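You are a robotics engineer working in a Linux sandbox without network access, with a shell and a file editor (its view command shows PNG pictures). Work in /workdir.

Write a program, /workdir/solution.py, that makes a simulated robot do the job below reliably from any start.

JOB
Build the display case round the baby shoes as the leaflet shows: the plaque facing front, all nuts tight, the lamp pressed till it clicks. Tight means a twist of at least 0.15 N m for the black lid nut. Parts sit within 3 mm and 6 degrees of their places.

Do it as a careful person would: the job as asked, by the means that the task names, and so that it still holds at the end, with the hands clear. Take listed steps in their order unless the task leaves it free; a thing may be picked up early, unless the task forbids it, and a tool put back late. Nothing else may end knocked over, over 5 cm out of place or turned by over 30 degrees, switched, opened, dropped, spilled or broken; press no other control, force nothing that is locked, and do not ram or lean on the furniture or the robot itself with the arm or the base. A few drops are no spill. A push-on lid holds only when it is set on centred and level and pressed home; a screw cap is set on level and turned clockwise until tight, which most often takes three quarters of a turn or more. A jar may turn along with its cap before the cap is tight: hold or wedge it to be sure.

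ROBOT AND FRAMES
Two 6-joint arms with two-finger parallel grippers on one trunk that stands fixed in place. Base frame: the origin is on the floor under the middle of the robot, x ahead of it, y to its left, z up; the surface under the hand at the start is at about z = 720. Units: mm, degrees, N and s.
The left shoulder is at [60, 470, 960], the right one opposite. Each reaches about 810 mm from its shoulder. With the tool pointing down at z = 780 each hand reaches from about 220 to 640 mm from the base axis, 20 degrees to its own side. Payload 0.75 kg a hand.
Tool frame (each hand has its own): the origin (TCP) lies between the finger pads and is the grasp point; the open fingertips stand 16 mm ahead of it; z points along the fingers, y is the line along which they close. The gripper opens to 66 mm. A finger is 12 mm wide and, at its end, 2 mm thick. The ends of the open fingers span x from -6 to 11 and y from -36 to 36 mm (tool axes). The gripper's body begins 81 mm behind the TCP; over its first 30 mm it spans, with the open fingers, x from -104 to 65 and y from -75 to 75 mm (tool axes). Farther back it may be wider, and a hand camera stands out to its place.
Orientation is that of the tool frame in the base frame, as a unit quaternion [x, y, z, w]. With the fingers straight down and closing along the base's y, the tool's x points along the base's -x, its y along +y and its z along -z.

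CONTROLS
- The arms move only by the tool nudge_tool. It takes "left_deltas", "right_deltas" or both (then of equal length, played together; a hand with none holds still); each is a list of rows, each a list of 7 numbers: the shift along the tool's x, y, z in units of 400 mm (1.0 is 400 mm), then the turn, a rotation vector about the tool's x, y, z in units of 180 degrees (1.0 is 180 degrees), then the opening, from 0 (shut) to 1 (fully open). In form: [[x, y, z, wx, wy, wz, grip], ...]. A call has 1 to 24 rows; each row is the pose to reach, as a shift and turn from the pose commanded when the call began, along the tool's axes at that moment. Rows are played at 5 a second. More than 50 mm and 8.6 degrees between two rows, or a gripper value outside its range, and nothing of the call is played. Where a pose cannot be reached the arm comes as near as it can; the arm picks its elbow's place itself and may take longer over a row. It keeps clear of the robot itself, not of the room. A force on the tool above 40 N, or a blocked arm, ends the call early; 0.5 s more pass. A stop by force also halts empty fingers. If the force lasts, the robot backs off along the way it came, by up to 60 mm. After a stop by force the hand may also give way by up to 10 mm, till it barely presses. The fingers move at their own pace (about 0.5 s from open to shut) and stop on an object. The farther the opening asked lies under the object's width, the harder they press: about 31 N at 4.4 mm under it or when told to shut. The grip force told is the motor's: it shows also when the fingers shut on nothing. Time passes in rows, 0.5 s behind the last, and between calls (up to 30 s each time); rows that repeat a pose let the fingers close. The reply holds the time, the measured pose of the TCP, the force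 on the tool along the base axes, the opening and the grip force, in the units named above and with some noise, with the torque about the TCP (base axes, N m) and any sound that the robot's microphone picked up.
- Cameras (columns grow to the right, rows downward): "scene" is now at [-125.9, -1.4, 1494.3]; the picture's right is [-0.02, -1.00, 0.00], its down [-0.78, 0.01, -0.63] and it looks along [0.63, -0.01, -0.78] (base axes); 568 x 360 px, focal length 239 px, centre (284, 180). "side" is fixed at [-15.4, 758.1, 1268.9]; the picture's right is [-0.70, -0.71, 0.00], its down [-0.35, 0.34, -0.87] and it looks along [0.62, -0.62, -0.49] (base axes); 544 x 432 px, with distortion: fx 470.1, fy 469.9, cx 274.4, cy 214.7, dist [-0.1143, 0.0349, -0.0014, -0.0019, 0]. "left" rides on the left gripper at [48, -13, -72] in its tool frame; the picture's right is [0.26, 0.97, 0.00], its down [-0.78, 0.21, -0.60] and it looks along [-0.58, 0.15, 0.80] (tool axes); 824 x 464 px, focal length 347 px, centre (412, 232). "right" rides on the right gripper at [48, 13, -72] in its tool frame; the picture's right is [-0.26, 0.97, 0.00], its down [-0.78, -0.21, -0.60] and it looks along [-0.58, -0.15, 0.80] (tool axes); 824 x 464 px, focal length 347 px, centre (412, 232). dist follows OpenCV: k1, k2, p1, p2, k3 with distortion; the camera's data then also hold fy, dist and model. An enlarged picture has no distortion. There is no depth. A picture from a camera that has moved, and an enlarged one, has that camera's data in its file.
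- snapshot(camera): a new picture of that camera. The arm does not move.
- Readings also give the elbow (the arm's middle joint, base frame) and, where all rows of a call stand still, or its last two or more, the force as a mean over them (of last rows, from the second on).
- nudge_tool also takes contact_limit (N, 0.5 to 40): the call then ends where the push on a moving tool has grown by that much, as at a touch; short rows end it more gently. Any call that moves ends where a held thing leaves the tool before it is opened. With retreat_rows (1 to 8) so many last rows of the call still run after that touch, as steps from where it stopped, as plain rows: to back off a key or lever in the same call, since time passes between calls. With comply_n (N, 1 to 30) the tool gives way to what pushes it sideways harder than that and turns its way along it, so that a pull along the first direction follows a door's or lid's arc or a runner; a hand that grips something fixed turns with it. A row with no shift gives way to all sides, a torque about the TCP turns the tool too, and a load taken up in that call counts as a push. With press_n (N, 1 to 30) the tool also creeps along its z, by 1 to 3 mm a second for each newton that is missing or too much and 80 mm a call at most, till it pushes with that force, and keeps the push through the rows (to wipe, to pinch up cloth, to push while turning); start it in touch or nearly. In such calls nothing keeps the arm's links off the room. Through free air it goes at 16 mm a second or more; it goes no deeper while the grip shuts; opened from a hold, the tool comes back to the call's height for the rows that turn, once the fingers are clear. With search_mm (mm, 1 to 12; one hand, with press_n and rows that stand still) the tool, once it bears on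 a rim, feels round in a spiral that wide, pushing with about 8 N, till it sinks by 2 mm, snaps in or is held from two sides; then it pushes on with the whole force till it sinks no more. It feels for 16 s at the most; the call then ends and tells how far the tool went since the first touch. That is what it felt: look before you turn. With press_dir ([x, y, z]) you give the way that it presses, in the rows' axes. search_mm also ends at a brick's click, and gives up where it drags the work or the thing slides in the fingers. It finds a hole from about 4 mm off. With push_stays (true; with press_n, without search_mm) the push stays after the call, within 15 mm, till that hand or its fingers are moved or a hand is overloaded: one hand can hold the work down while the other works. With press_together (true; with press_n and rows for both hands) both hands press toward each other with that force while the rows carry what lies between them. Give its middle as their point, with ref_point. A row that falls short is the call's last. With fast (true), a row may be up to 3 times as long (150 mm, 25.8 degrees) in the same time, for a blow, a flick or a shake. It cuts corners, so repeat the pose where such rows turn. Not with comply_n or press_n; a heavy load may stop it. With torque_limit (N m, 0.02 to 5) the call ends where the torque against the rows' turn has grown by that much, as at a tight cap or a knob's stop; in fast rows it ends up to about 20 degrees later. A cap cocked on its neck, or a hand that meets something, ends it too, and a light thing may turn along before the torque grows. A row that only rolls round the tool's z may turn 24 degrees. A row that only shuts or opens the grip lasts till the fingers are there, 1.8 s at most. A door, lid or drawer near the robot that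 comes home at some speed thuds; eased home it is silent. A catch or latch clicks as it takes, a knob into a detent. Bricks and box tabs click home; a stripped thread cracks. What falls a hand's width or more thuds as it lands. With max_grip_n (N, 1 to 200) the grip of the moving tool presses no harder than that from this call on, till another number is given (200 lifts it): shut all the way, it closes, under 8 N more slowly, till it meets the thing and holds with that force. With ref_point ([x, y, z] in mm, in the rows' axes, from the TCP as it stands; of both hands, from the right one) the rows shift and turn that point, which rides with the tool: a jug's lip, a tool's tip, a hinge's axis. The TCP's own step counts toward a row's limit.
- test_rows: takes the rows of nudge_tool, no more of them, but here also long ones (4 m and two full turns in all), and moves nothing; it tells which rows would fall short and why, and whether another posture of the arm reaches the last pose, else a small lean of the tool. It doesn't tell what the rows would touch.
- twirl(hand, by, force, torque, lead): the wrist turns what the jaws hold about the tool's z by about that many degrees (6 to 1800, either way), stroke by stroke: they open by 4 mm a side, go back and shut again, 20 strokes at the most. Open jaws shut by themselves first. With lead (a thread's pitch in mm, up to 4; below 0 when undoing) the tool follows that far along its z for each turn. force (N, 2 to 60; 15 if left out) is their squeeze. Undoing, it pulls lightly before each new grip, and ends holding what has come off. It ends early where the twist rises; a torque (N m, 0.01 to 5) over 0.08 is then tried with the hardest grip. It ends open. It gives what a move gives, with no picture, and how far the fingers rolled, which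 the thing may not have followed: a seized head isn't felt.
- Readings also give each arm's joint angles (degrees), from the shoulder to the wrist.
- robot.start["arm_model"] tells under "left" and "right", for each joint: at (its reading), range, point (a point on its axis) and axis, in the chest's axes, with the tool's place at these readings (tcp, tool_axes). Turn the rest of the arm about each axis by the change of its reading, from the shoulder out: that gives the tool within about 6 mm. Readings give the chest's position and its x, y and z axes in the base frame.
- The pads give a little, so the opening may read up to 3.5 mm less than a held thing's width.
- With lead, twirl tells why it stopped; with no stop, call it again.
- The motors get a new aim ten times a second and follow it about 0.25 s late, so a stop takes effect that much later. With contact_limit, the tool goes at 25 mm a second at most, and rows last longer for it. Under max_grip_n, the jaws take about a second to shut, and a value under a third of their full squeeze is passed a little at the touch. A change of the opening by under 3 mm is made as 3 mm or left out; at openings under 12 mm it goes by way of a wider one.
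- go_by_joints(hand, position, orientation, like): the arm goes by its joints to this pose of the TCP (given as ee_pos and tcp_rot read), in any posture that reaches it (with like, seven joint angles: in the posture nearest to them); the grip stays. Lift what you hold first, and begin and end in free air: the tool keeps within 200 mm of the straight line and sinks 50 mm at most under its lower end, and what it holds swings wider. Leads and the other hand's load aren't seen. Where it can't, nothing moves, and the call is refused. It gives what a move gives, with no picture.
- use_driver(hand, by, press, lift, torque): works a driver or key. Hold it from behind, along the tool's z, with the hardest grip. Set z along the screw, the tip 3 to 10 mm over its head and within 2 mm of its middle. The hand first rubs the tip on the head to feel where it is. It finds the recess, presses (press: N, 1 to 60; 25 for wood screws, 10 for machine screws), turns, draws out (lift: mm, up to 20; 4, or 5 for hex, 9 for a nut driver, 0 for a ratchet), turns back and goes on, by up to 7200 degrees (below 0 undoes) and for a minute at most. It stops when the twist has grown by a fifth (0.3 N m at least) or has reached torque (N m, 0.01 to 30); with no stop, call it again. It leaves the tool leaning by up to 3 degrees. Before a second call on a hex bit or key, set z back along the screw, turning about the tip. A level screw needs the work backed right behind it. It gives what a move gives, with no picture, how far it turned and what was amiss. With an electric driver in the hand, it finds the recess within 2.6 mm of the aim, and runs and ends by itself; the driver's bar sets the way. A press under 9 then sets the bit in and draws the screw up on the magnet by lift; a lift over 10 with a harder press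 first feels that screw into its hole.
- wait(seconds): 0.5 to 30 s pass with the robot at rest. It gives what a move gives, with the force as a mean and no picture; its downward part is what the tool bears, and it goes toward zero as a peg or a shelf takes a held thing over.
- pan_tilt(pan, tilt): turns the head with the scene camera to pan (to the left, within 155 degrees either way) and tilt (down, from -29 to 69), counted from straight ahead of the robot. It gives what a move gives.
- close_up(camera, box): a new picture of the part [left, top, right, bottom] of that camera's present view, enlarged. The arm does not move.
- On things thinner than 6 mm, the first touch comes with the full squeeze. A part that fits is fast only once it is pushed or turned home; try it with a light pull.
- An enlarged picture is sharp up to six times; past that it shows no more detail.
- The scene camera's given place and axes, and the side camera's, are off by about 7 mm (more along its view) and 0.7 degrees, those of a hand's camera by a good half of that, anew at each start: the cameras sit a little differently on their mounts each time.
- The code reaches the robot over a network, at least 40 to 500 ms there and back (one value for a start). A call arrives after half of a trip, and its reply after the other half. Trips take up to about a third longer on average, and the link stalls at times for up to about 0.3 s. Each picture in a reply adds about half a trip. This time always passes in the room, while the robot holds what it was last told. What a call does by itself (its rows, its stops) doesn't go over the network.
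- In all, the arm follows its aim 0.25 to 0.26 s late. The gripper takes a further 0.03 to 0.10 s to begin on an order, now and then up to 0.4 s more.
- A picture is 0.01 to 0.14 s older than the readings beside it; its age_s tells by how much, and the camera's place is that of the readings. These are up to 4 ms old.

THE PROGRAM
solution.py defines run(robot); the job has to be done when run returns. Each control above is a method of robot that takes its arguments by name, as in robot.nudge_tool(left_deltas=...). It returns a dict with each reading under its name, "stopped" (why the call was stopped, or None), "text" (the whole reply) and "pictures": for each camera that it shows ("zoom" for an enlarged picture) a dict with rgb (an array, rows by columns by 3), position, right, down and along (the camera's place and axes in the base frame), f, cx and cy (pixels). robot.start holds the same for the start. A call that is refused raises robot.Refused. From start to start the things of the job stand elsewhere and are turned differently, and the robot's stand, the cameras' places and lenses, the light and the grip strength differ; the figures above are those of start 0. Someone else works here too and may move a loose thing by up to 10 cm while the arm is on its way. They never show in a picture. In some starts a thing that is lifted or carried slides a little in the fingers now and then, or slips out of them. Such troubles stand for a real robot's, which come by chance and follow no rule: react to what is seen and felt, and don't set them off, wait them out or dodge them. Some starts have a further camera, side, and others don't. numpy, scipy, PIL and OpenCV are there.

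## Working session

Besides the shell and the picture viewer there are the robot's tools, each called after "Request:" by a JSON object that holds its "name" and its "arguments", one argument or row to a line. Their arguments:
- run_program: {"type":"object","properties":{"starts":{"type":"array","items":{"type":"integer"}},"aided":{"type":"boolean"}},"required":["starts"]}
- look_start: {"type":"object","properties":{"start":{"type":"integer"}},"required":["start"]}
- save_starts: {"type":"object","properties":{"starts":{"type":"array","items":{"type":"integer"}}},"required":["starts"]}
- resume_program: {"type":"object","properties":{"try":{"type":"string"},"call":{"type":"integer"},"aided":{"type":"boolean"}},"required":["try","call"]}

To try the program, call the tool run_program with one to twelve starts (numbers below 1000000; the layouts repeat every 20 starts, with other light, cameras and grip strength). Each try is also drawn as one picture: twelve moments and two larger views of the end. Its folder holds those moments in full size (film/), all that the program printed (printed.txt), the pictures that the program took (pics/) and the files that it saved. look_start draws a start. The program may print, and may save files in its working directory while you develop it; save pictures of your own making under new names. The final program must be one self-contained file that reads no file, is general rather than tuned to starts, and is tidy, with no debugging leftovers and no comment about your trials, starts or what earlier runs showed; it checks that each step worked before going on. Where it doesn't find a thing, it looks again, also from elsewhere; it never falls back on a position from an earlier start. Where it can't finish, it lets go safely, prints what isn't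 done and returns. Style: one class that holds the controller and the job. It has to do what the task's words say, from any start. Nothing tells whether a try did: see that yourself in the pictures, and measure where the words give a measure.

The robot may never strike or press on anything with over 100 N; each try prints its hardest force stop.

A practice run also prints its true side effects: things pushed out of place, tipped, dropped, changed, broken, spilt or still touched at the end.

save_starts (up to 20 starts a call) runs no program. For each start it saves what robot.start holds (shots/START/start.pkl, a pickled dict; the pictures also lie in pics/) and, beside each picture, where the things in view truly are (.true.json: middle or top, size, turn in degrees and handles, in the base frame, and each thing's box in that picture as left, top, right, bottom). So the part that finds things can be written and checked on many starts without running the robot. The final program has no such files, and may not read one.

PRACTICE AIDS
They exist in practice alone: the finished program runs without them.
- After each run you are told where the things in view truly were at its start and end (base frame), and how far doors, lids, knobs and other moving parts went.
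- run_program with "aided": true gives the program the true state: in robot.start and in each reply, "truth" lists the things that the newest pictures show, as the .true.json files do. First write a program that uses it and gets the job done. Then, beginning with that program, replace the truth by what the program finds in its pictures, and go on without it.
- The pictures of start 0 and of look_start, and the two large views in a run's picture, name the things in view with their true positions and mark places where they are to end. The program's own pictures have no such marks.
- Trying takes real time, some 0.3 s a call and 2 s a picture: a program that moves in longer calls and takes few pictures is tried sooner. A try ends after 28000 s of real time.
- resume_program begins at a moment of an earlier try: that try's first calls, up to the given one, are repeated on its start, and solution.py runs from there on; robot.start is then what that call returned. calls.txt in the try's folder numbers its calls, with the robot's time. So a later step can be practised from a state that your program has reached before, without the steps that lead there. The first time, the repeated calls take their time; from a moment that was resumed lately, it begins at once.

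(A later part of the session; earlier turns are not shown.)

```bash
cd /workdir && cat src/f_filter.py
```

```text
# ---------------------------------------------------------------- the robot at work

class DisplayCase:
    """The controller and the job."""

    def __init__(self, robot):
        self.robot = robot
        self.nodes, self.doubt = [], np.zeros((0, 0))
        self.things, self.lost, self.stands, self.mirages = [], [], [], []
        self.base, self.mat, self.head, self.area, self.intent = node(None, shift(), kind=BASE, seen=False), None, None, None, None
        self.clicks = 0
        self.arms = [self.new_arm('left', 1), self.new_arm('right', -1)]
        self.steps = leaflet_steps()

    def new_arm(self, name, side):
        arm = Record(name=name, side=side, shoulder=np.array([60.0, 470.0 * side, 960.0]), seats=[], joints=None, held=None,
                     command=None, in_step=False, opening=OPEN, trim=np.zeros((2, 6)), parked=False, watched=[], shunned=[])
        for link, errors in zip([frame(arm.shoulder)] + LINKS[1:], SEAT_ERRORS):
            arm.seats.append(self.admit(node(arm.seats[-1] if arm.seats else None, link), errors))
        arm.tool = self.admit(node(arm.seats[-1], shift()), POSTURE_ERROR)
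        arm.grip = self.admit(node(arm.tool, frame(PAD)), np.zeros(6))
        self.take_readings(arm, self.robot.start)
        view = as_view(self.robot.start['pictures'][name])
        mount = inverse(forward(arm.shoulder, arm.joints)) @ view.pose
        arm.camera = self.admit(node(arm.tool, mount, name=name, lens=view), [3, 3, 4, 0.4, 0.4, 0.4])
        return arm

    # ------------------------------------------------------------ the filter

    def admit(self, item, errors):
        """Takes a node into the filter, or starts it anew, with these standard errors."""
        if item.slot is None:
            item.slot = slice(len(self.doubt), len(self.doubt) + 6)
            self.nodes.append(item)
            self.doubt = np.pad(self.doubt, (0, 6))
        self.doubt[item.slot] = self.doubt[:, item.slot] = 0
        self.loosen(item, errors)
        return item

    def loosen(self, item, errors):
        self.doubt[item.slot, item.slot] += np.diag(np.square(errors))

    def slopes(self, camera, thing):
        """How the thing's pose, as the camera sees it, follows the errors of all nodes."""
        slopes, to_thing = np.zeros((6, len(self.doubt))), inverse(where(thing))
        for sign, end in ((1, thing), (-1, camera)):
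            for item, pose in chain(end):
                if item.slot is not None:
                    slopes[:, item.slot] += sign * carried_over(to_thing @ pose)
        return slopes

    def sight(self, view, thing, model=None):
        """Fits a thing to a picture, starting from what the filter expects."""
        sort, to_camera = thing.kind, inverse(where(view.camera))
        start, slopes = to_camera @ where(thing), self.slopes(view.camera, thing)
        ray = inverse(start)[:3, 3]
        edge_on = model is None and sort.pane and abs(unit(ray)[1]) < 0.3
        model = sort.profile if edge_on else sort.model if model is None else model
        roughness = 0.35 / np.ptp(model[:, :3], axis=0).max()
        blind = np.array([edge_on, False, edge_on, False, edge_on, sort.period == 0])
        slopes[blind] = 0
        prior = slopes @ self.doubt @ slopes.T + np.diag(np.where(blind, 1.0, [0.15] * 3 + [roughness / DEG] * 3)) ** 2
        prior[:3, :3] += np.outer(ray, ray) * roughness ** 2
        solids = np.vstack([self.obstacles(thing, opaque=True)]
                           + [self.arm_solids(arm, arm.camera is not view.camera) for arm in self.arms if thing.parent is not arm.tool])
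        fit = fit_edges(view, model, start, prior, apply(to_camera, solids), sort.faint)
        fit.slopes, fit.prior, fit.good = slopes, prior, fit.match > (0.5 if edge_on else sort.good) and fit.support > 8
        return fit

    def gain(self, fit):
        return self.doubt @ fit.slopes.T @ np.linalg.inv(fit.prior)

    def believe(self, fit):
        gain = self.gain(fit)
        change = gain @ fit.step
        self.doubt += np.diag((0.03 * change) ** 2) - gain @ (fit.prior - fit.doubt) @ gain.T
        self.doubt = (self.doubt + self.doubt.T) / 2
        for item in self.nodes:
            item.pose = nudged(item.pose, change[item.slot])

    def observe(self, view, thing, loose=None, errors=None, model=None):
        """Corrects the filter by a thing in a picture; tells whether it was there.

        The node loose may have shifted by about errors, which is believed only where it fits the picture clearly better.
        """
        fit = self.sight(view, thing, model)
        if loose is not None and fit.match < 0.8:
            before = self.doubt.copy()
            self.loosen(loose, errors)
            other = self.sight(view, thing, model)
            if other.good and other.match > fit.match + 0.12 and other.support > fit.support + 2:
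                fit = other
            else:
                self.doubt = before
        if fit.good:
            self.believe(fit)
        return fit.good

    # ------------------------------------------------------------ what stands in the room

    def obstacles(self, without=None, opaque=False):
        """The solids of all things but one; with opaque only those that can hide something."""
        solids = [NOTHING]
        for thing in self.things:
            if thing is not without and not (opaque and (thing.kind.clear or thing is self.mat)):
                solids.append(apply(where(thing), thing.kind.solids))
        if not opaque:
            solids += self.stands + [TABLE_TOP, TRUNK, apply(where(self.mat), LEAFLET)]
        return np.vstack(solids)

    def arm_solids(self, arm, whole):
        solids = apply(where(arm.tool), hand_solids(arm.gap, -arm.side))
        forearm = apply(where(arm.seats[2]), block((70, 70, FOREARM + 60), low=-30))
        return np.vstack([solids, forearm]) if whole else solids[:4]

    def snapshot(self, camera, box=None):
        reply = self.robot.snapshot(camera=camera.name) if box is None else self.robot.close_up(camera=camera.name, box=box)
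        view = as_view(reply['pictures'][camera.name if box is None else 'zoom'])
        view.camera = camera
        return view

    def close_up(self, camera, *things):
        """A camera's enlarged picture of these things."""
        corners = np.vstack([apply(where(thing), thing.kind.solids) for thing in things]).reshape(-1, 3)
        pixels = project(camera.lens, apply(inverse(where(camera)), corners))
        size = np.array(camera.lens.image.shape[1::-1], float)
        tile = size * np.clip(np.max((np.ptp(pixels, axis=0) + 8) / size), 1 / 6, 1)
        corner = np.clip((pixels.min(0) + pixels.max(0) - tile) / 2, 0, size - tile)
        return self.snapshot(camera, np.r_[corner, corner + tile].tolist())

    def turn_head(self, pan):
        self.robot.pan_tilt(pan=pan, tilt=52)
        head = node(None, shift(), name='scene')
        head.lens = self.snapshot(head)
        head.pose = head.lens.pose
        self.head = self.admit(head, [7, 7, 10, 0.7, 0.7, 0.7])

    def overview(self):
        """A fine picture of the whole table from the head, with the arms out of the way."""
        for arm in self.arms:
            self.park(arm)
        whole = self.snapshot(self.head)
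        size = np.array(whole.image.shape[1::-1], float)
        tile = size * whole.f / 1000
        corners = np.clip(pixels_of(whole, [[215, 640, TABLE], [215, -640, TABLE], [720, 0, TABLE + 90]]), 1, size - 1)
        low, high = corners.min(0), corners.max(0)
        starts = [np.linspace(low[k], high[k] - tile[k], int(np.ceil((high[k] - low[k]) / tile[k]))) for k in (0, 1)]
        view = mosaic(whole, [self.snapshot(self.head, np.r_[corner, corner + tile].tolist()) for corner in itertools.product(*starts)])
        view.camera = self.head
        return view

    def placed(self, sort=None):
        return [spot for step in self.steps for spot in step if spot.thing is not None and (sort is None or spot.kind is sort)]

    def base_model(self):
        filled = {tuple(spot.seats[0, :2, 3]) for spot in self.placed()}
        return np.vstack(BASE.body + [rows for middle, rows in BASE.hollows.items() if middle not in filled])

    def see_case(self, view):
        """Corrects the filter by the base and its posts; the head, which sees all of it, tells whether it has been pushed."""
        if view.camera is self.head:
            self.base.seen = self.observe(view, self.base, self.base, [4, 4, 0, 0, 0, 2], self.base_model())
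            return self.base.seen
        return any([self.observe(view, self.base, model=self.base_model())] + [self.observe(view, spot.thing) for spot in self.placed(POST)])

    def check(self, view, things):
        """Corrects the filter by a picture; tells for each thing whether it was there.

        A held thing may have slid in the fingers, but the head is too far away to tell that of a small one.
        """
        self.see_case(view)
        grips = {id(arm.held): arm.grip for arm in self.arms if arm.held and not (view.camera is self.head and arm.held.kind.tumbles)}
        return np.array([self.observe(view, thing, grips[id(thing)], [3.5, 0, 3.5, 0, 7, 0]) if id(thing) in grips
                         else self.observe(view, thing, thing if thing.parent is None else None, [4, 4, 2.5, 2, 2, 6])
                         for thing in things], bool)

    def look(self, arm, *things):
        return self.check(self.snapshot(arm.camera), things)

    def study(self, arm, *things):
        """Looks at things on or over the base with the watching hand, the head and the working hand."""
        seen = [self.check(self.close_up(other.camera, *other.watched), things) for other in self.arms if other.watched]
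        return np.any(seen + [self.check(self.close_up(self.head, self.base, *things), things), self.look(arm, *things)], 0)

    def picture_of(self, points, sides):
        """A picture of these points from the hand that can see them best from one of these sides, or None."""
        stand = self.vantage(self.arms, points, sides)
        if stand is None:
            return None
        self.make_way(stand.arm)
        stand.arm.opening = OPEN
        self.travel(stand.arm, stand.pose)
        return self.snapshot(stand.arm.camera)

    def still_there(self, thing):
        """Looks at a thing once more: with the head while the arms are out of the way, and then with a hand from the side."""
        for arm in self.arms:
            self.park(arm)
        if self.check(self.close_up(self.head, self.base, thing), [thing])[0]:
            return True
        at = where(thing)
        view = self.picture_of(apply(at, thing.kind.solids[0]), [Z + at[:3, 1], Z - at[:3, 1]])
        return view is not None and self.check(view, [thing])[0]

    # ------------------------------------------------------------ finding things

    def standing(self):
        solids = [apply(where(thing), thing.kind.solids) for thing in self.things if thing is not self.mat]
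        return np.vstack(solids + [apply(where(self.mat), LEAFLET)])

    def margins(self, point):
        """How far a point lies inside the mat, along the mat's two axes."""
        return MAT_SIZE / 2 - np.abs(apply(inverse(where(self.mat)), point)[:2])

    def stances(self, sort, pose, eye, leans):
        """How a thing may truly rest that looks from the eye as if it had this pose: on the mat, beside it or aslant."""
        middle, own, floor, mat = apply(pose, Z * sort.height / 2), pose[:3, :3], lowest(sort, pose), where(self.mat)
        margins = self.margins(middle)
        floors = [level for level, possible in ((floor, margins.min() > -8), (floor - MAT_HEIGHT, margins.min() < -4)) if possible]
        turns = range(0, 180, 12) if sort is LID else [0] if np.abs(own[2]).max() > 0.99 else []
        flat = [(spin(Z, turn) @ pose, level) for level in floors for turn in turns]
        aslant = [(spin(axis, lean) @ pose, floors[-1]) for axis in own.T if abs(axis[2]) < 0.1 for lean in leans]
        if sort.tumbles and -sort.width - 6 < margins.min() < 10:
            across = mat[:3, margins.argmin()]
            rim_axis = np.cross(Z, across) * np.sign((middle - mat[:3, 3]) @ across)
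            aslant += [(spin(rim_axis, lean) @ upright, TABLE) for lean in (20, 38) for upright in (pose, mat)]
        for ways, errors in ((flat, ([[5, 5, 0.4], [0.3, 0.3, 4]] @ np.abs(own)).ravel()), (aslant, [4, 4, 2, 7, 7, 7])):
            for turned, level in ways:
                turned = frame(middle, turned[:3, :3]) @ shift(z=-sort.height / 2)
                slide = (middle - eye) * (level - lowest(sort, turned)) / (middle - eye)[2]
                yield Record(pose=frame(slide) @ turned, errors=errors, aslant=ways is aslant)

    def candidates(self, view, sort, area, count, fallen):
        """Lists of stances in which things of a kind may rest; the likelier lists come first."""
        base = where(self.base)
        floors = [(area, TABLE + MAT_HEIGHT + sort.raised, self.standing())]
        top = np.array([np.maximum(area[0], base[:2, 3] - [80, 115]), np.minimum(area[1], base[:2, 3] + [80, 115])])
        if (sort.tumbles or fallen) and np.all(top[1] - top[0] > 20):
            floors.append((top, base[2, 3] + ROOF * len(self.placed(LID)), NOTHING))
        for (area, level, taken), tip in itertools.product(floors, (0,) + sort.topples * fallen):
            side = spin(X, -tip) @ shift(z=-sort.height / 2)
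            side[2, 3] -= lowest(sort, side)
            mark = moved(sort.model if fallen and sort is PLAQUE else sort.mark, side)
            period = 180 if sort is PLAQUE else 360 if tip else 0 if sort is LID else sort.period
            stride = min(15.0, 2.4 * sort.grain / np.ptp(mark[:, :2], axis=0).max() / DEG)
            square, every = (np.arange(0, max(period, 1), step) + yaw_of(base) for step in (90, stride))
            for yaws in [every] if fallen or len(every) < 8 else [square, every]:
                poses = likely_poses(view, mark, sort.grain, area, level, yaws, count, taken)
                yield [stance for rank, pose in enumerate(poses) for stance in
                       self.stances(sort, pose @ side, view.pose[:3, 3], range(-22, 23, 11) if fallen and rank < 4 else [])]

    def can_rest(self, sort, pose, aslant, eye):
        """Whether a thing has room at this pose; if it is aslant, it also has to lean on something and to be in plain view."""
        solids, standing = apply(pose, sort.solids), self.standing()
        if not aslant:
            return clearance(solids, standing) > -1
        on_rim = -sort.width < self.margins(solids[0].mean(0)).min() < sort.width / 2
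        leans = on_rim or clearance(solids, np.vstack([standing, *self.stands])) < 3.5
        return leans and clearance(solids, standing) > -7 and not hidden(solids[:1].mean(1) - eye, self.obstacles(opaque=True) - eye)[0]

    def doubted(self, thing, pose):
        """Whether a thing has been looked for in vain at about this place."""
        return any(sort is thing.kind and np.linalg.norm(pose[:3, 3] - point) < 12 for sort, point in self.mirages)

    def find(self, view, sort, area):
        """Looks in a picture for the lost things of a kind; in an unlikely place one has to show plainly."""
        missing = [thing for thing in self.lost if thing.kind is sort]
        fallen = any(thing.known for thing in missing)
        view.pose, models = where(view.camera), [sort.portrait] + [sort.model] * (fallen and sort is PLAQUE)

        def fitted(pose, stance):
            thing = missing[0]
            thing.pose = pose
            if sort is PLAQUE and not brassy(view, pose) or clearance(apply(pose, sort.solids), self.standing()) < -10:
                return None
            fit = max((self.sight(view, self.admit(thing, stance.errors), model) for model in models), key=lambda fit: fit.match)
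            fit.found, fit.stance = nudged(pose, self.gain(fit)[thing.slot] @ fit.step), stance
            far = all(other.known and np.linalg.norm(fit.found[:2, 3] - other.last) > 170 for other in missing)
            unlikely = far or self.doubted(thing, fit.found) or sort.pane and thing.home is not None
            fit.worth = fit.match - 0.07 * stance.aslant
            shows = fit.worth > (0.82 if unlikely else sort.sure) and fit.support > 12
            return fit if shows and self.can_rest(sort, fit.found, stance.aslant, view.pose[:3, 3]) else None

        batches = self.candidates(view, sort, area, 2 * len(missing) + (4 if sort.width > 30 else 10), fallen)
        for stances in [sum(batches, [])] if fallen else batches:
            for first in sorted((fit for stance in stances if (fit := fitted(stance.pose, stance))), key=lambda fit: -fit.worth):
                flip = true_way_round(view, where(view.camera) @ first.pose) if sort is PLAQUE else shift()
                if fit := fitted(first.found @ flip, first.stance):
                    self.believe(fit)
                    self.enter(missing.pop(0))
                    self.note('found', sort.name, self.on_base(self.things[-1])[:3, 3], where(self.things[-1])[:3, 2], where(self.things[-1])[:3, 1], view.camera.name, fit.match, fit.support, fit.stance.aslant)
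                    if not missing:
                        return

    def enter(self, thing):
        """Counts a found thing among the known ones."""
        self.lost = [other for other in self.lost if other is not thing]
        self.things.append(thing)
        self.stands.append(NOTHING if thing.known else apply(where(thing), thing.kind.stand_solids))
        thing.known = True

    def find_lost(self, view, area):
        for sort, _ in KIT:
            if any(thing.kind is sort for thing in self.lost):
                self.find(view, sort, area)

    def lose(self, thing):
        """Strikes a thing from the known ones, so that it is searched for."""
        thing.parent, thing.pose = None, where(thing)
        thing.last, thing.sought = thing.pose[:2, 3], False
        self.things = [other for other in self.things if other is not thing]
        self.lost.append(thing)

    def give_up_on(self, thing):
        """Loses a thing and doubts the place where it seemed to be."""
        self.mirages.append((thing.kind, where(thing)[:3, 3]))
        self.lose(thing)

    def look_in_rack(self, pane):
        """Looks for a fallen pane in its rack, along which it may have slid; if it does not show, the fingers may still tell."""
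        pane.pose = pane.home
        self.enter(self.admit(pane, [12, 0.5, 0.3, 0.3, 0.3, 0.5]))
        if not self.still_there(pane) and self.doubted(pane, pane.home):
            self.lose(pane)

    def search(self):
        """Looks for the lost things with the head, and then with the hands, outwards from where they were last."""
        for thing in list(self.lost):
            if thing.kind.pane and thing.home is not None:
                self.look_in_rack(thing)
        view = self.overview()
        self.see_case(view)
        self.find_lost(view, self.area)
        low, high = self.area
        points = [np.array([x, y]) for x in np.linspace(low[0] + 70, high[0] - 70, 3) for y in np.linspace(low[1] + 70, high[1] - 70, 7)]
        while self.lost and points:
            points.sort(key=lambda point: min(np.linalg.norm(point - thing.last) for thing in self.lost))
            point = points.pop(0)
            view = self.picture_of(np.c_[point + rectangle(120, 120), np.full(4, TABLE + 20)], [Z])
            if view is not None:
                self.see_case(view)
                self.find_lost(view, [np.maximum(point - 100, low), np.minimum(point + 100, high)])
        for thing in self.lost:
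            thing.sought, self.mirages = True, []

    def find_base(self, view, yaws):
        """Looks all over the table for the base with what stands on it; tells whether it is there."""
        parts = [moved(spot.kind.mark, spot.seats[0]) for sort in (POST, LID, NUT) for spot in self.placed(sort)]
        last, model, fits = self.base.pose, np.vstack([self.base_model()] + parts), []
        view.pose = where(view.camera)
        for pose in likely_poses(view, model, BASE.grain, [(250, -350), (700, 350)], TABLE + MAT_HEIGHT + BASE_HEIGHT, yaws, 3):
            self.base.pose = pose
            fits.append((self.sight(view, self.admit(self.base, [8, 8, 0.1, 0.03, 0.03, 4]), model), pose))
        fit, pose = max(fits, key=lambda entry: entry[0].match)
        self.base.pose = pose if fit.good else last
        if fit.good:
            self.believe(fit)
        return fit.good

    def regain_base(self):
        """Looks for the base where it was, and failing that elsewhere; tells whether it is found."""
        return (self.see_case(self.close_up(self.head, self.base))
                or self.find_base(self.overview(), yaw_of(where(self.base)) + np.arange(-60, 61, 6)))

    def survey(self):
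        """Finds the base, the mat and the parts that the head can see."""
        for pan in (0, 10, -10):
            self.turn_head(pan)
            view = self.overview()
            if self.find_base(view, np.arange(0, 360, 6)):
                break
        else:
            raise RuntimeError('the base is not in sight')
        self.things.append(self.base)
        self.mat = self.admit(node(None, where(self.base) @ shift(33.5, 0, -BASE_HEIGHT), kind=MAT), [6, 6, 0.1, 0.03, 0.03, 1])
        self.observe(view, self.mat)
        self.things.append(self.mat)
        corners = apply(where(self.mat), MAT.solids[0])[:, :2]
        self.area = np.array([np.maximum(corners.min(0) - [45, 110], [195, -680]), corners.max(0) + [40, 110]])
        for sort, count in KIT:
            for _ in range(count):
                self.lose(node(None, shift(self.area[0, 0]), kind=sort, known=False, home=None))
        self.find_lost(view, self.area)
```

```bash
cd /workdir && cat src/g_motion.py src/h_plan.py
```

```text
    # ------------------------------------------------------------ moving an arm

    def take_readings(self, arm, reply):
        read = frame(reply[arm.name + '_ee_pos'], Rotation.from_quat(reply[arm.name + '_tcp_rot']).as_matrix())
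        joints = backward(arm.shoulder, read)
        if arm.joints is not None:
            kept = np.exp(-np.linalg.norm(joints - arm.joints) / 40)
            arm.tool.pose = nudged(shift(), kept * step_between(shift(), arm.tool.pose))
            self.doubt[arm.tool.slot] *= kept
            self.doubt[:, arm.tool.slot] *= kept
            self.loosen(arm.tool, POSTURE_ERROR * np.sqrt(1 - kept ** 2))
        arm.joints, arm.gap, arm.reply = joints, reply[arm.name + '_finger_gap'], reply
        for seat, axis, angle in zip(arm.seats, JOINT_AXES, joints):
            seat.turn = spin(axis, angle)

    def joints_for(self, arm, pose):
        """The joint readings at which the tool truly has this pose."""
        joints = backward(arm.shoulder, pose)
        for _ in range(3):
            true = np.eye(4)
            for seat, axis, angle in zip(arm.seats, JOINT_AXES, joints):
                true = true @ seat.pose @ spin(axis, angle)
            joints = backward(arm.shoulder, forward(arm.shoulder, joints) @ inverse(true @ arm.seats[6].pose @ arm.tool.pose) @ pose)
        return joints

    def aim_for(self, arm, joints, sense, push=0.0):
        """The pose to command so that the joints, coming in this sense, rest at these angles and the tool pushes down (N)."""
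        trim = (arm.trim[0] * (1 - sense) + arm.trim[1] * (1 + sense)) / 2
        aim = joints - sag(joints) + sense * FRICTION_BAND - trim
        if push:
            tip = apply(where(arm.tool), PAD)
            levers = [np.cross(pose[:3, :3] @ axis, tip - pose[:3, 3])[2] for (_, pose), axis in zip(chain(arm.tool), JOINT_AXES)]
            aim -= push * np.array(levers) / 1000 / STIFFNESS
        return forward(arm.shoulder, aim)

    def send(self, arm, aims, **options):
        """Plays commanded poses as rows."""
        rows = [(step_between(arm.command, aim) / [400, 400, 400, 180, 180, 180]).tolist() + [arm.opening / OPEN] for aim in aims]
        reply = self.robot.nudge_tool(**{arm.name + '_deltas': rows}, **options)
        self.take_readings(arm, reply)
        arm.command, arm.parked = aims[-1], False
        self.clicks += any(line.startswith('heard') and ('snap' in line or 'click' in line) for line in reply['text'].splitlines())
        reply['stopped'] = reply['stopped'] or ('out of reach' if 'out of reach' in reply['text'] else None)
        if reply['stopped']:
            arm.command, arm.in_step = self.aim_for(arm, arm.joints, np.zeros(6)), False
        if arm.held is not None and arm.gap < least_gap(arm.held.kind):
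            thing, arm.held = arm.held, None
            self.lose(thing)
            raise RuntimeError(f'the {thing.kind.name} slipped out of the fingers')
        return reply

    def follow(self, arm, poses, learn=True, **options):
        """Takes the tool through true poses, one for each row; in free air it learns from how far it ends off the last."""
        if np.linalg.norm(wrist_of(poses[-1]) - where(arm.seats[0])[:3, 3]) > REACH + 14:
            raise RuntimeError(f'the {arm.name} arm does not reach that far')
        aims, joints = [arm.command], arm.joints
        for pose in poses:
            joints, before = self.joints_for(arm, pose), joints
            sense = np.clip((joints - before) / 0.04, -1, 1)
            last, step = aims[-1], step_between(aims[-1], self.aim_for(arm, joints, sense))
            pieces = int(max(np.linalg.norm(step[:3]) / 49, np.linalg.norm(step[3:]) / 8.4)) + 1
            aims += [nudged(last, step * (k + 1) / pieces) for k in range(pieces)]
        for first in range(1, len(aims), STROKE_ROWS + 1):
            reply = self.send(arm, aims[first:first + STROKE_ROWS + 1], **options)
            if reply['stopped']:
                return reply
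        if learn and arm.in_step and np.abs(arm.joints - joints).max() < 2.5:
            arm.trim = np.clip(arm.trim + 0.6 * (arm.joints - joints) * np.array([3 - sense, 3 + sense]) / 4, -2, 2)
        return reply

    def line(self, start, end, pace):
        """Poses along a straight line, slower towards its end."""
        step = step_between(start, end)
        count = int(max(np.linalg.norm(step[:3]) / pace, np.linalg.norm(step[3:]) / 7)) + 2
        shares = np.minimum(np.arange(1, count + 1) / (count - 0.7), 1)
        return [nudged(start, step * share) for share in shares]

    def move(self, arm, *goals, pace=30.0, **options):
        poses = [where(arm.tool)]
        for goal in goals:
            poses += self.line(poses[-1], goal, pace)
        return self.follow(arm, poses[1:], **options)

    def miss(self, arm, goal):
        return step_between(goal, where(arm.tool))

    def jump(self, arm, pose):
        """Goes by the joints, after which the commanded pose is known again."""
        arm.trim = np.zeros((2, 6))
        aim = self.aim_for(arm, self.joints_for(arm, pose), np.zeros(6))
        self.take_readings(arm, self.robot.go_by_joints(hand=arm.name, position=aim[:3, 3].tolist(),
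                                                        orientation=Rotation.from_matrix(aim[:3, :3]).as_quat().tolist()))
        arm.command, arm.in_step = aim, True

    def set_opening(self, arm, opening, **options):
        arm.opening = float(np.clip(opening, 0, OPEN))
        return self.send(arm, [arm.command] * 2, **options)

    def load_solids(self, arm):
        """The gripper and what it holds, in the tool's frame."""
        load = NOTHING if arm.held is None else apply(arm.grip.pose @ arm.held.pose, arm.held.kind.solids)
        return np.vstack([hand_solids(max(arm.gap, arm.opening), -arm.side), load])

    def within_reach(self, arm, pose):
        """The pose, drawn towards the shoulder as far as it has to be."""
        wrist = wrist_of(pose) - where(arm.seats[0])[:3, 3]
        share = np.sqrt(max(REACH ** 2 - wrist[2] ** 2, 0)) / np.linalg.norm(wrist[:2])
        return shift(*(wrist[:2] * min(share - 1, 0))) @ pose

    def swing(self, arm, start, end):
        """Poses along a straight line, on which the tool turns the way that its joints allow."""
        first, last = backward(arm.shoulder, start), backward(arm.shoulder, end)
        turn = last - first
        angle = max(np.linalg.norm(step_between(start, end)[3:]), abs(turn[5] - turn[0]))
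        count = int(max(np.linalg.norm(end[:3, 3] - start[:3, 3]) / 36, angle / 7.5)) + 1
        return [self.within_reach(arm, frame(start[:3, 3] + (end[:3, 3] - start[:3, 3]) * share,
                                             forward(arm.shoulder, first + turn * share)[:3, :3]))
                for share in np.arange(1, count + 1) / count]

    def leaned(self, arm, poses):
        """Tool poses, leaned about the pads towards the shoulder as far as it takes to reach them, but by 10 degrees at most."""
        shoulder, pads = where(arm.seats[0])[:3, 3], poses[..., :3, 3] + poses[..., :3, :3] @ PAD
        out, up = wrist_of(poses) - shoulder, wrist_of(poses) - pads
        angles = np.clip((np.linalg.norm(out, axis=-1, keepdims=True) - REACH + 2) / 180, 0, 10 * DEG)
        turns, leaned = Rotation.from_rotvec(unit(np.cross(out, up)) * angles).as_matrix(), poses.copy()
        leaned[..., :3, :3] = turns @ poses[..., :3, :3]
        leaned[..., :3, 3] = pads - leaned[..., :3, :3] @ PAD
        return leaned

    def travel(self, arm, goal):
        """Goes to a pose in free air, over the things on the table where they are in the way."""
        solids, obstacles = self.load_solids(arm), self.obstacles(arm.held)
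        start, goal = where(arm.tool), self.within_reach(arm, goal)
        room = min(18, *(clearance(apply(pose, solids), obstacles, 25) - 1 for pose in (start, goal)))
        for rise in range(0, 220, 20):
            level = min(start[2, 3], goal[2, 3]) + rise
            ends = [self.within_reach(arm, shift(z=max(level - pose[2, 3], 0)) @ pose) for pose in (start, goal)]
            across = self.swing(arm, *ends)
            if all(clearance(apply(pose, solids), obstacles, 25) > max(room, 2) for pose in across):
                break
        poses = self.line(start, ends[0], 30) if ends[0][2, 3] > start[2, 3] + 1 else []
        if not arm.in_step:
            if poses:
                self.follow(arm, poses)
            self.jump(arm, ends[0])
            poses = []
        arm.trim *= 0.7
        reply = self.follow(arm, poses + across + self.line(ends[1], goal, 30))
        if reply['stopped'] == 'out of reach' and np.linalg.norm(self.miss(arm, goal)[:3]) < 60:
            self.jump(arm, goal)
        elif reply['stopped']:
            raise RuntimeError(f'the {arm.name} arm was stopped on its way: {reply["stopped"]}')
        if arm.held is not None:
            self.loosen(arm.grip, [0.4, 0, 0.4, 0, 1, 0])

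    def park(self, arm):
        pose = shift(300, 520 * arm.side, 1020) @ DOWN
        if self.mat is None:
            self.jump(arm, pose)
        elif not arm.parked:
            self.travel(arm, pose)
        arm.parked, arm.watched = True, []

    def other(self, arm):
        return self.arms[arm is self.arms[0]]

    def make_way(self, arm):
        """Parks the other arm, so that this one can work."""
        arm.watched = []
        self.park(self.other(arm))

    # ------------------------------------------------------------ choosing hand and grasp

    def strain(self, arm, poses):
        """What speaks against these tool poses: infinite out of the arm's range, more near its end or an earlier failure."""
        shoulder = where(arm.seats[0])[:3, 3]
        flat = poses.reshape(-1, 4, 4)
        joints, stretch = backward(shoulder, flat), np.linalg.norm(wrist_of(flat) - shoulder, axis=1)
        spare = np.minimum(joints - JOINT_RANGES[:, 0], JOINT_RANGES[:, 1] - joints).min(1)
        cost = np.clip((stretch - REACH + 30) / 30, 0, None) ** 2 * 0.6 + np.clip(1 - spare / 12, 0, None) + np.abs(joints[:, 5]) / 600
        for failed in arm.shunned:
            cost += 2.5 * ((np.linalg.norm(flat[:, :3, 3] - failed[:3, 3], axis=1) < 25)
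                           & (np.sum(flat[:, :3, :3] * failed[:3, :3], (1, 2)) > 1 + 2 * np.cos(25 * DEG)))
        return np.where((stretch < REACH) & (spare > 0), cost, np.inf).reshape(poses.shape[:-2])

    def crowding(self, arm, poses, opening, obstacles, own=NOTHING):
        """What speaks against the gripper at these poses; own is a thing that only the fingers may come near.

        The arm keeps clear of the trunk by its readings, so there the pose as it would be read counts too.
        """
        hand, fingers, body = hand_solids(opening, -arm.side), np.inf, np.inf
        for pose in poses:
            solids = apply(pose, hand)
            fingers = min(fingers, clearance(solids[:4], obstacles))
            body = min(body, clearance(solids[4:], np.vstack([obstacles, own])))
            if solids[..., 0].min() < TRUNK[..., 0].max() + 50:
                body = min(body, clearance(apply(forward(arm.shoulder, self.joints_for(arm, pose)), hand), TRUNK))
            if fingers < 0.8 or body < 4:
                return np.inf
        return max(0, 1 - fingers / 7) * 1.5 + (1 - body / 15)

    def taking(self, arm, thing):
        """The hand's ways to take a thing where it stands: the strain of each grasp, and a function for its crowding."""
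        sort, obstacles, at = thing.kind, self.obstacles(thing), where(thing)
        grasps, costs = grasps_of(sort)
        picks, own = self.leaned(arm, at @ grasps) if sort.pane or at[2, 2] < 0.5 else at @ grasps, apply(at, sort.solids)
        leans = np.linalg.norm(picks[:, :3, 2] - (at @ grasps)[:, :3, 2], axis=1) / DEG

        @functools.cache
        def crowding(index):
            poses = [picks[index], picks[index] @ shift(z=-35)]
            return min((self.crowding(arm, poses, opening, obstacles, own) + cost, opening)
                       for opening, cost in ((opening_for(sort, grasps[index]), 0), (span(sort, grasps[index]) + 11, 0.7)))

        return costs + awkwardness(picks) + leans + np.maximum(self.strain(arm, picks), self.strain(arm, shift(z=25) @ picks)), crowding

    def setting(self, arm, thing, spot):
        """The same for setting it down at a place, for each grasp and seat."""
        grasps, costs = grasps_of(thing.kind)
        sets, obstacles = (where(self.base) @ spot.seats) @ grasps[:, None], self.obstacles(thing)
        known = {}

        def crowding(index, seat):
            pose = sets[index, seat]
            key = tuple(pose.round(2).ravel())
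            if key not in known:
                known[key] = self.crowding(arm, [pose, pose @ shift(z=-30)], span(thing.kind, grasps[index]) + 6, obstacles)
            return known[key]

        strain = np.maximum(self.strain(arm, sets), self.strain(arm, shift(z=spot.depth + 12) @ sets))
        return costs[:, None] + awkwardness(sets) + strain, crowding

    def direct_plan(self, arm, thing, spot, limit):
        """The best way for one hand to bring a thing to a place, if it costs less than limit."""
        (take, at_take), (put, at_put), best = self.taking(arm, thing), self.setting(arm, thing, spot), None
        least = take + put.min(1)
        for index in np.argsort(least):
            if least[index] >= limit:
                break
            for seat in np.argsort(put[index]):
                cost = take[index] + at_take(index)[0] + put[index, seat]
                if cost >= limit:
                    break
                cost += at_put(index, seat)
                if cost < limit:
                    limit, best = cost, Record(cost=cost, thing=thing, arm=arm, grasp=grasps_of(thing.kind)[0][index],
                                               opening=at_take(index)[1], spot=spot, seat=spot.seats[seat], passing=None)
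        return best

    def passing_plan(self, giver, taker, thing, spot, limit):
        """The best way to take a thing with one hand and pass it to the other."""
        (take, at_take), (put, at_put) = self.taking(giver, thing), self.setting(taker, thing, spot)
        grasps = grasps_of(thing.kind)[0]
        if min(take) + put.min() + 2 >= limit:
            return None
        take = np.array([cost + at_take(index)[0] if cost < limit else np.inf for index, cost in enumerate(take)])
        for index, seat in np.argwhere(put < limit):
            put[index, seat] += at_put(index, seat)
        bodies = grasps[:, :3, 3] - 110 * grasps[:, :3, 2]
        total = np.where(np.linalg.norm(bodies[:, None] - bodies, axis=2) > 125, take[:, None] + put.min(1) + 2, np.inf)
        middle = frame(-np.mean(thing.kind.holds, 0))
        meetings = np.array([shift(x, y, 905) @ spin(Z, yaw) @ spin(Y, pitch) @ middle for x in (330, 380) for y in (-70, 0, 70)
                             for yaw in (-110, -90, -70, 70, 90, 110) for pitch in (-20, 0, 20)])
        for first, second in zip(*np.unravel_index(np.argsort(total, axis=None)[:6000], total.shape)):
            if total[first, second] >= limit:
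                break
            giving, taking = ([apply(grasp @ shift(z=-back), hand_solids(opening_for(thing.kind, grasp), -arm.side)) for back in (0, 40)]
                              for grasp, arm in ((grasps[first], giver), (grasps[second], taker)))
            if clearance(giving[0], np.vstack(taking)) > 12 and clearance(giving[1], taking[0]) > 12:
                strain = sum(self.strain(arm, meetings @ grasps[index] @ shift(z=-back))
                             for index, arm in ((first, giver), (second, taker)) for back in (0, 60))
                strain += np.abs(meetings[:, 2, 0])
                if np.isfinite(strain.min()):
                    passing = Record(arm=taker, grasp=grasps[second], meeting=meetings[strain.argmin()])
                    return Record(cost=total[first, second], thing=thing, arm=giver, grasp=grasps[first], opening=at_take(first)[1],
                                  spot=spot, seat=spot.seats[put[second].argmin()], passing=passing)
        return None

    def free_spots(self, thing):
        """Level places with room for a thing and the fingers: on the mat and, for a small thing, on the base or the lid."""
        size, base, obstacles = np.ptp(thing.kind.solids, axis=(0, 1)), where(self.base), self.obstacles(thing)
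        spots = [(where(self.mat) @ shift(x, y) @ spin(Z, -90), 48) for x in range(-120, 121, 24) for y in range(-384, 385, 24)]
        if thing.kind.tumbles and self.placed(LID):
            spots += [(base @ shift(x, y, ROOF), 40) for x in (-22, 22) for y in (-62, 62)]
        if thing.kind.tumbles and not self.placed(POST):
            spots += [(base @ shift(x, -104), 10) for x in (-10, 10, 30)]
        return [pose for pose, margin in spots if clearance(apply(pose, block((*size[:2] + margin, 10), low=3)), obstacles) > 0]

    def resting_place(self, sort, pose, *mouths):
        pose = inverse(where(self.base)) @ pose
        return place(sort, *pose[:3, 3], yaw_of(pose), *mouths)

    def relay_plan(self, giver, taker, thing, spot, limit):
        """The best way to set a thing down where the other hand can fetch it."""
        if self.taking(giver, thing)[0].min() + self.setting(taker, thing, spot)[0].min() + 2.5 >= limit:
            return None
        poses = sorted(self.free_spots(thing), key=lambda pose: max(np.linalg.norm(pose[:3, 3] - arm.shoulder) for arm in self.arms))
        home, best = thing.pose, None
        near, far = poses[:3] + poses[4:9:2], poses[12::8]
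        for pose, yaw in itertools.product(near + far, range(0, thing.kind.period or 1, 30)):
            if best is not None and any(pose is other for other in far):
                break
            thing.pose = pose @ spin(Z, yaw)
            onward = self.direct_plan(taker, thing, spot, limit - 2.5)
            thing.pose = home
            if onward is not None:
                rest, left = self.resting_place(thing.kind, pose @ spin(Z, yaw)), limit - 2.5 - onward.cost
                first = self.direct_plan(giver, thing, rest, left)
                if first is None and best is None and thing.kind is PLAQUE:
                    first = self.passing_plan(giver, self.other(giver), thing, rest, left)
                if first is not None:
                    first.cost += 2.5 + onward.cost
                    limit, best = first.cost, first
        return best

    def plan(self, things, spot):
        """The best way to get one of these things to a place, or None. Either end of a lying post may become its top."""
        ways, best = [(self.direct_plan, [arm]) for arm in self.arms], None
        ways += [(self.passing_plan, arms) for arms in itertools.permutations(self.arms) if not spot.kind.tumbles]
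        ways += [(self.relay_plan, arms) for arms in itertools.product(self.arms, repeat=2) if spot.kind.tumbles or spot.kind.topples]
        for (planner, arms), thing in itertools.product(ways, things):
            home, either_way = thing.pose, thing.kind is POST and thing.pose[2, 2] < 0.5
            for thing.pose in (home, home @ shift(z=POST.height) @ spin(Y, 180)) if either_way else (home,):
                if found := planner(*arms, thing, spot, 25.0 if best is None else best.cost):
                    best, found.pose = found, thing.pose
            thing.pose = home
        if best is not None:
            best.thing.pose = best.pose
        return best

    def walled_in(self, thing):
        """Whether no hand could take a loose thing once the case stands."""
        self.stands.append(apply(where(self.base), CASE))
        ways = [self.taking(arm, thing) for arm in self.arms]
        self.stands.pop()
        return not any(np.isfinite(crowding(index)[0]) for costs, crowding in ways for index in np.flatnonzero(np.isfinite(costs)))

    def escape_plan(self, thing):
        """The best way to move a thing to a free spot well away from the base."""
        case, best = apply(where(self.base), CASE), None
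        poses = [pose for pose in self.free_spots(thing) if pose[0, 3] > 250 and clearance(apply(pose, thing.kind.solids), case, 45) >= 45]
        for pose, arm in itertools.product(sorted(poses, key=lambda pose: np.linalg.norm(pose[:2, 3] - case.mean(1)[0, :2]))[:8], self.arms):
            best = self.direct_plan(arm, thing, self.resting_place(thing.kind, pose), 25.0 if best is None else best.cost) or best
        return best

    def turning_plan(self, spot):
        """The hand, and its grasps round a nut from first to last, for a long clockwise stroke with little tilt."""
        at, obstacles, best = where(self.base) @ spot.seats[0], self.obstacles(spot.thing), None
        for tilt, arm in itertools.product(sorted(range(-50, 51, 5), key=abs), self.arms):
            if best is not None and best.worth > 7.5 * STROKE_ROWS - 1.5 * abs(tilt):
                break
            grasps = np.array([grasp_at((0, 0, 8.5), turn, tilt) for turn in np.arange(0, -360, -7.5)])
            poses = at @ grasps
            costs = np.maximum(self.strain(arm, poses), self.strain(arm, shift(z=20) @ poses))
            for index in np.flatnonzero(np.isfinite(costs)):
                costs[index] += self.crowding(arm, [poses[index]], NUT.width + 12, obstacles)
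            rolls = backward(arm.shoulder, poses)[:, 5]
            for first in np.flatnonzero(np.isfinite(costs)):
                run = (first + np.arange(STROKE_ROWS + 1)) % len(poses)
                run = run[np.cumprod(np.isfinite(costs[run]) & (np.abs(np.diff(rolls[run], prepend=rolls[first])) < 30)) > 0]
                worth = 7.5 * (len(run) - 1) - 1.5 * abs(tilt) - 10 * costs[run].mean()
                if len(run) > 3 and (best is None or worth > best.worth):
                    best = Record(worth=worth, arm=arm, grasps=grasps[run])
        return best

    def vantage(self, arms, points, sides, worker=None):
        """The hand and pose from which these points are best seen, as nearly as may be from one of these sides, or None.

        It keeps away from the arm worker and from the room under it.
        """
        obstacles, best, limit = self.obstacles(), None, 12.0
        busy = NOTHING if worker is None else self.arm_solids(worker, True)
        screens = np.vstack([self.obstacles(worker and worker.held, opaque=True), busy])
        busy = np.vstack([busy - depth * Z for depth in (0, 55, 110)])
        options = np.array(list(itertools.product(range(0, 360, 15), range(-15, 61, 15), (230, 290, 350))))
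        for arm in arms:
            lens, ray = arm.camera.pose[:3, 3], arm.camera.pose[:3, :3] @ unit([0, -0.3, 1])
            poses = np.array([frame(points.mean(0)) @ spin(Z, yaw) @ spin(Y, -tilt) @ DOWN @ frame(-lens - distance * ray)
                              for yaw, tilt, distance in options])
            costs = self.strain(arm, poses) + options[:, 2] / 200 + 6 * (1 + np.min(poses[:, :3, :3] @ ray @ unit(sides).T, 1))
            if worker is not None:
                costs[(wrist_of(poses)[:, 1] - wrist_of(where(worker.tool))[1]) * arm.side < 80] = np.inf
            for index in np.argsort(costs):
                if costs[index] >= limit:
                    break
                hand, eye = apply(poses[index], hand_solids(OPEN, -arm.side)), apply(poses[index], lens)
                cost = costs[index] + 4 * hidden(points - eye, screens - eye).mean()
                if cost < limit and clearance(hand, obstacles, 30) >= 30 and clearance(hand, busy, 45) >= 45:
                    limit, best = cost, Record(arm=arm, pose=poses[index])
        return best
```

```bash
cd /workdir && cat dev/lean.py; cat dev/log.py; cat dev/r1.py; cat build.py; ls runs/027_start343 | head; ls runs/027_start343/pics | wc -l; head -5 runs/027_start343/calls.txt
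```

```text
"""python3 dev/lean.py run...: base pose and plaque lean in each head close-up"""
import sys,glob,json,os,cv2,numpy as np
sys.path.insert(0,'/tmp'); from final_a import *
np.set_printoptions(precision=1,suppress=True,linewidth=200)
SH={0:(0,0),1:(-150,-200),2:(-100,0),3:(-50,-100),4:(-100,-50),5:(-100,-100),6:(-50,-150),7:(-150,-50),8:(-50,-100),9:(-150,-100),10:(-100,-50),11:(-100,-100),12:(-50,0),13:(-100,-150),14:(-100,-200),15:(-100,-100),16:(-100,-200),17:(-150,-100),18:(-50,-50),19:(-50,-50)}
body=np.vstack(BASE.body); top=prism(rectangle(40,4),0,32,YELLOWISH)[:4]; top[:,15:18]=BRIGHT; top[:,12:15]=BRIGHT
for d in sorted(sum([glob.glob(f'runs/{r}*') for r in sys.argv[1:]],[])):
    dx,dy=SH[int(d.split('start')[1])%20]; base=shift(500+dx,100+dy,752); sd=np.array([9,9,9,.8,.8,1.5]); out=[]
    for f in sorted(glob.glob(d+'/pics/*_zoom.png'),key=lambda f:int(os.path.basename(f).split('_')[0])):
        j=json.load(open(f[:-3]+'json'))
        if j['position'][2]<1400 or j['f']<700: continue
        j['rgb']=cv2.imread(f)[...,::-1].copy(); v=as_view(j); to=inverse(v.pose); p=pixels_of(v,base[:3,3])
        if abs(p[0]-284)>130 or abs(p[1]-180)>130: continue
        fit=fit_edges(v,body,to@base,np.diag(sd**2),NOTHING,4.0)
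        if fit.match<0.4:
            fit=fit_edges(v,body,to@base,np.diag(np.array([6,6,1,.2,.2,3])**2),NOTHING,4.0)
            if fit.match<0.45: continue
        base=v.pose@fit.pose; sd=np.array([2.5,2.5,.3,.05,.05,1.2])
        pf=fit_edges(v,top,fit.pose@shift(-36,-71,-8)@spin(Z,-90),np.diag(np.array([.7,2.5,.1,.05,.1,.5])**2),NOTHING,6.0)
        if pf.match>0.55: out.append((int(os.path.basename(f).split('_')[0]),pf.step[1],yaw_of(base)))
    print(d[5:],' '.join(f'{n}:{s:.1f}' for n,s,_ in out[:4]),'...',' '.join(f'{np.median([o[1] for o in part]):.1f}' for part in np.array_split(np.array(out),10) if len(part)) if out else '','yaw %.1f'%yaw_of(base),flush=True)
import pickle,time,os,traceback
np.set_printoptions(precision=1,suppress=True,linewidth=220)
class Spy:
    def __init__(s,robot,job): s.r,s.job,s.n,s.t=robot,job,0,0; s.start=robot.start; s.Refused=robot.Refused
    def __getattr__(s,name):
        def call(**kw):
            if getattr(s.job,'open_from',None):
                k,g=s.job.open_from; s.job.open_from=None
                for rows in (v for n,v in kw.items() if n.endswith('deltas')):
                    for row in rows[k:]: row[6]=g
            r=getattr(s.r,name)(**kw); s.n+=1; s.t=r.get('time_s',s.t)
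            extra={k:v for k,v in kw.items() if k not in('left_deltas','right_deltas','position','orientation','press_dir','camera','box')}
            if name not in('snapshot','close_up'):
                txt=' | '.join(l for l in r['text'].splitlines() if l.strip() and 'joints allow' not in l and not l.startswith(('time_s','left_','right_','chest','head pan')))
                if r['stopped'] or 'heard' in r['text'] or 'out of reach' in r['text']: s.job.note('   CALL',name,extra,'stopped',r['stopped'],txt[:500])
            return r
        return call
_fit=fit_edges
def fit_edges(view,model,*a,**k):
    Dev.used=model; return _fit(view,model,*a,**k)
class Dev(DisplayCase):
    def __init__(s,robot):
        s.f=open('log.txt','w'); os.makedirs('ov',exist_ok=True); s.robot=Spy(robot,s); s.cur=None; s.kept=[]; s.moves=[]
        if 'scene' not in robot.start.get('pictures',{}): robot.start['pictures']=pickle.load(open('/workdir/shots/0/start.pkl','rb'))['pictures']
        super().__init__(s.robot)
    def note(s,*a):
        print(f'[{s.robot.n} t{s.robot.t:.0f}]',*[np.round(x,2) if isinstance(x,(float,np.floating)) else x for x in a],file=s.f,flush=True)
    def snapshot(s,camera,box=None):
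        v=super().snapshot(camera,box); v.n=s.robot.n; return v
    def sight(s,view,thing,model=None):
        f=super().sight(view,thing,model); f.view,f.thing,f.model=view,thing,s.used; s.last=f; return f
    def believe(s,fit): s.last=fit; super().believe(fit)
    def observe(s,view,thing,loose=None,errors=None,model=None):
        start=inverse(where(view.camera))@where(thing)
        ok=super().observe(view,thing,loose,errors,model); f=s.last
        if f.shown>0: s.note('     see',view.camera.name,thing.kind.name,'ok' if ok else 'NO',f'm{f.match:.2f} n{f.shown:.0f}',f.step,'sd',np.sqrt(np.diag(f.doubt)))
        if hasattr(view,'n') and f.shown>0:
            to=inverse(where(view.camera))
            solids=apply(to,np.vstack([s.obstacles(thing,True)]+[s.arm_solids(a,a.camera is not view.camera) for a in s.arms if thing.parent is not a.tool]))
            if s.cur is None or s.cur[0] is not view: s.cur=(view,np.ascontiguousarray(view.image[...,::-1]))
            im=s.cur[1]
            for u in visible_samples(view,f.model,f.pose,solids,5).pixels.round().astype(int): im[u[1]:u[1]+2,u[0]:u[0]+2]=((0,255,0) if thing is s.base else (255,255,0)) if ok else (0,0,255)
            cv2.putText(im,str(view.n),(4,20),0,.7,(255,0,255),2); cv2.imwrite(f'ov/{view.n:04d}.jpg',im,[1,85])
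            s.kept.append(dict(n=view.n,f=view.f,centre=view.centre,name=thing.kind.name,start=start,prior=f.prior,pose=f.pose,ok=ok,match=f.match,solids=solids.astype(np.float32),held=any(a.held is thing for a in s.arms),cam=view.camera.name,gap=[a.gap for a in s.arms],tool=[to@where(a.tool) for a in s.arms]))
        return ok
    def plan(s,things,spot):
        p=super().plan(things,spot)
        if p: s.note('PLAN',spot.kind.name,spot.seats[0][:3,3],p.arm.name,'tilt',-np.degrees(np.arcsin(p.grasp[2,0])),'hold',apply(p.grasp,PAD),'cost',p.cost,'pass' if p.passing else '', 'relay' if p.spot is not spot else '')
        return p
    def follow(s,arm,poses,learn=True,**o):
        q0,tr=arm.joints.copy(),arm.trim.copy(); r=super().follow(arm,poses,learn,**o)
        s.moves.append(dict(n=s.robot.n,arm=arm.name,q0=q0,want=s.joints_for(arm,poses[-1]),prev=s.joints_for(arm,poses[-2]) if len(poses)>1 else q0,got=arm.joints.copy(),aim=backward(arm.shoulder,arm.command),trim=tr,learn=learn,miss=where(arm.tool)[:3,3]-poses[-1][:3,3],k=len(poses),held=arm.held and arm.held.kind.name,F=r[arm.name+'_force'],M=r[arm.name+'_torque'],step=arm.in_step))
        return r
    def save(s):
        class P(pickle.Pickler):
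            def persistent_id(_,o): return next((k for k,v in globals().items() if v is o),None) if isinstance(o,Record) and hasattr(o,'period') else None
        for a in s.arms: a.reply={k:v for k,v in a.reply.items() if k!='pictures'}
        P(open(f'ck{s.robot.n}.pkl','wb')).dump(({k:v for k,v in vars(s).items() if k not in('f','robot','cur','kept','last','moves','steps','survey','calibrate','clear_site')},[[(p.thing,p.done,p.rest) for p in st] for st in s.steps],s.robot.n))
    def load(s,path):
        class U(pickle.Unpickler):
            def persistent_load(_,k): return globals()[k]
        d,th,s.robot.n=U(open(path,'rb')).load(); vars(s).update(d)
        for t in s.things+s.lost: vars(t).setdefault('known',True); vars(t).setdefault('askew',False); vars(t).setdefault('home',None); vars(t).setdefault('seen',True)
        for st,t in zip(s.steps,th):
            for p,x in zip(st,t): p.thing,p.done,p.rest=x
    def finish(s):
        pickle.dump(s.moves,open('moves.pkl','wb'))
        pickle.dump(s.kept,open('kept.pkl','wb')); s.note('END cpu',time.process_time())
    def persist(s,work,*a,**k):
        if work!=s.complete: return super().persist(work,*a,**k)
        spot=a[0]
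        if spot.done or [p is spot for st in s.steps for p in st].index(True)>=s.upto: return
        s.save()
        try: super().persist(work,*a,tries=5)
        except RuntimeError as e:
            s.note('FAIL',e)
            if not s.go_on: raise
            s.free_hands(); s.things=[t for t in s.things if not(t.kind is spot.kind and t.parent is None and t.home is not None)]; s.lost=[t for t in s.lost if t.kind is not spot.kind]
    drops=(); slips={}; fuse=None; upto=99; go_on=False
    def attach(s,arm,thing,grasp):
        super().attach(arm,thing,grasp); name=thing.kind.name
        s.grips=getattr(s,'grips',[])+[name]; s.fuse=s.slips.get((name,s.grips.count(name)))
    def send(s,arm,aims,**o):
        if arm.held is not None and s.fuse is not None:
            if len(aims)>=s.fuse:
                thing,k=arm.held,s.fuse; s.fuse=arm.held=None; s.open_from=(k-1,min(1,(arm.gap+9)/66))
                super().send(arm,aims[:k+1]); arm.opening=arm.gap; s.note('DROP',thing.kind.name,where(thing)[:3,3],where(thing)[:3,2]); s.lose(thing); raise RuntimeError('dropped on purpose')
            s.fuse-=len(aims)
        return super().send(arm,aims,**o)
    def pick(s,plan):
        super().pick(plan)
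        if s.robot.n>2100: raise KeyboardInterrupt
        s.picked=getattr(s,'picked',[])+[plan.thing.kind.name]
        for name,nth,tilt,axis,rise,aside in s.drops:
            if name==plan.thing.kind.name and s.picked.count(name)==nth:
                if axis is Z: s.base.pose=shift(*aside)@s.base.pose@spin(Z,tilt); s.note('DROP base belief'); continue
                arm=plan.arm; at=where(arm.tool); p=shift(*aside,rise)@frame(at[:3,3])@(spin(Y,tilt)@frame(turn=at[:3,:3]) if axis is None else frame(turn=at[:3,:3])@spin(axis,tilt))
                s.move(arm,s.within_reach(arm,p)); s.note('DROP',name,where(plan.thing)[:3,3],where(plan.thing)[:3,2])
                arm.held=None; s.set_opening(arm,min(66,arm.gap+(3 if plan.thing.kind.pane else 40))); s.lose(plan.thing); raise RuntimeError('dropped on purpose')
def attempt(job,resume=None):
    if resume: job.load(resume); job.survey=lambda:None; job.calibrate=lambda a:None; sv=vars(job).copy()
    try: job.build()
    except (Exception,KeyboardInterrupt): job.note('CRASH',traceback.format_exc()); print(traceback.format_exc())
    finally: job.finish()
DROPS={
 284:[('plaque',1,25,None,10,(-20,140)),('lid',1,0,None,-12,(4,-3))],
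 286:[('shoe',2,20,X,30,(0,0)),('short pane',1,0,None,-14,(0,0))],
 288:[('green panel',1,0,None,-14,(0,8)),('short pane',2,0,None,-20,(0,-14))],
 290:[('plaque',1,-25,None,10,(-10,100)),('long pane',1,0,None,-14,(0,0))],
 291:[('post',2,8,Z,0,(30,-50))],
 296:[('plaque',1,-25,None,10,(-30,80))],
}
def run(robot):
    Dev.drops=DROPS.get(int(os.getcwd().split('start')[-1]) if 'start' in os.getcwd() else 0,())
    attempt(Dev(robot))
import glob,sys,re
tail=sys.argv[1:]
src=''.join(open(f).read() for f in sorted(glob.glob('src/[a-z]_*.py')))
if not tail: src=''.join(l for l in src.splitlines(True) if not l.lstrip().startswith('self.note('))+open('src/z_run.txt').read()
for t in tail: src+='\n\n'+open(t).read()
compile(src,'solution.py','exec'); open('solution.py','w').write(src); print(len(src.splitlines()),'lines')
calls.txt
film
film.png
pics
printed.txt
solution.py
788
1 1.1 s pan_tilt
2 1.2 s snapshot
3 3.0 s go_by_joints
4 5.1 s go_by_joints
5 5.1 s snapshot
```

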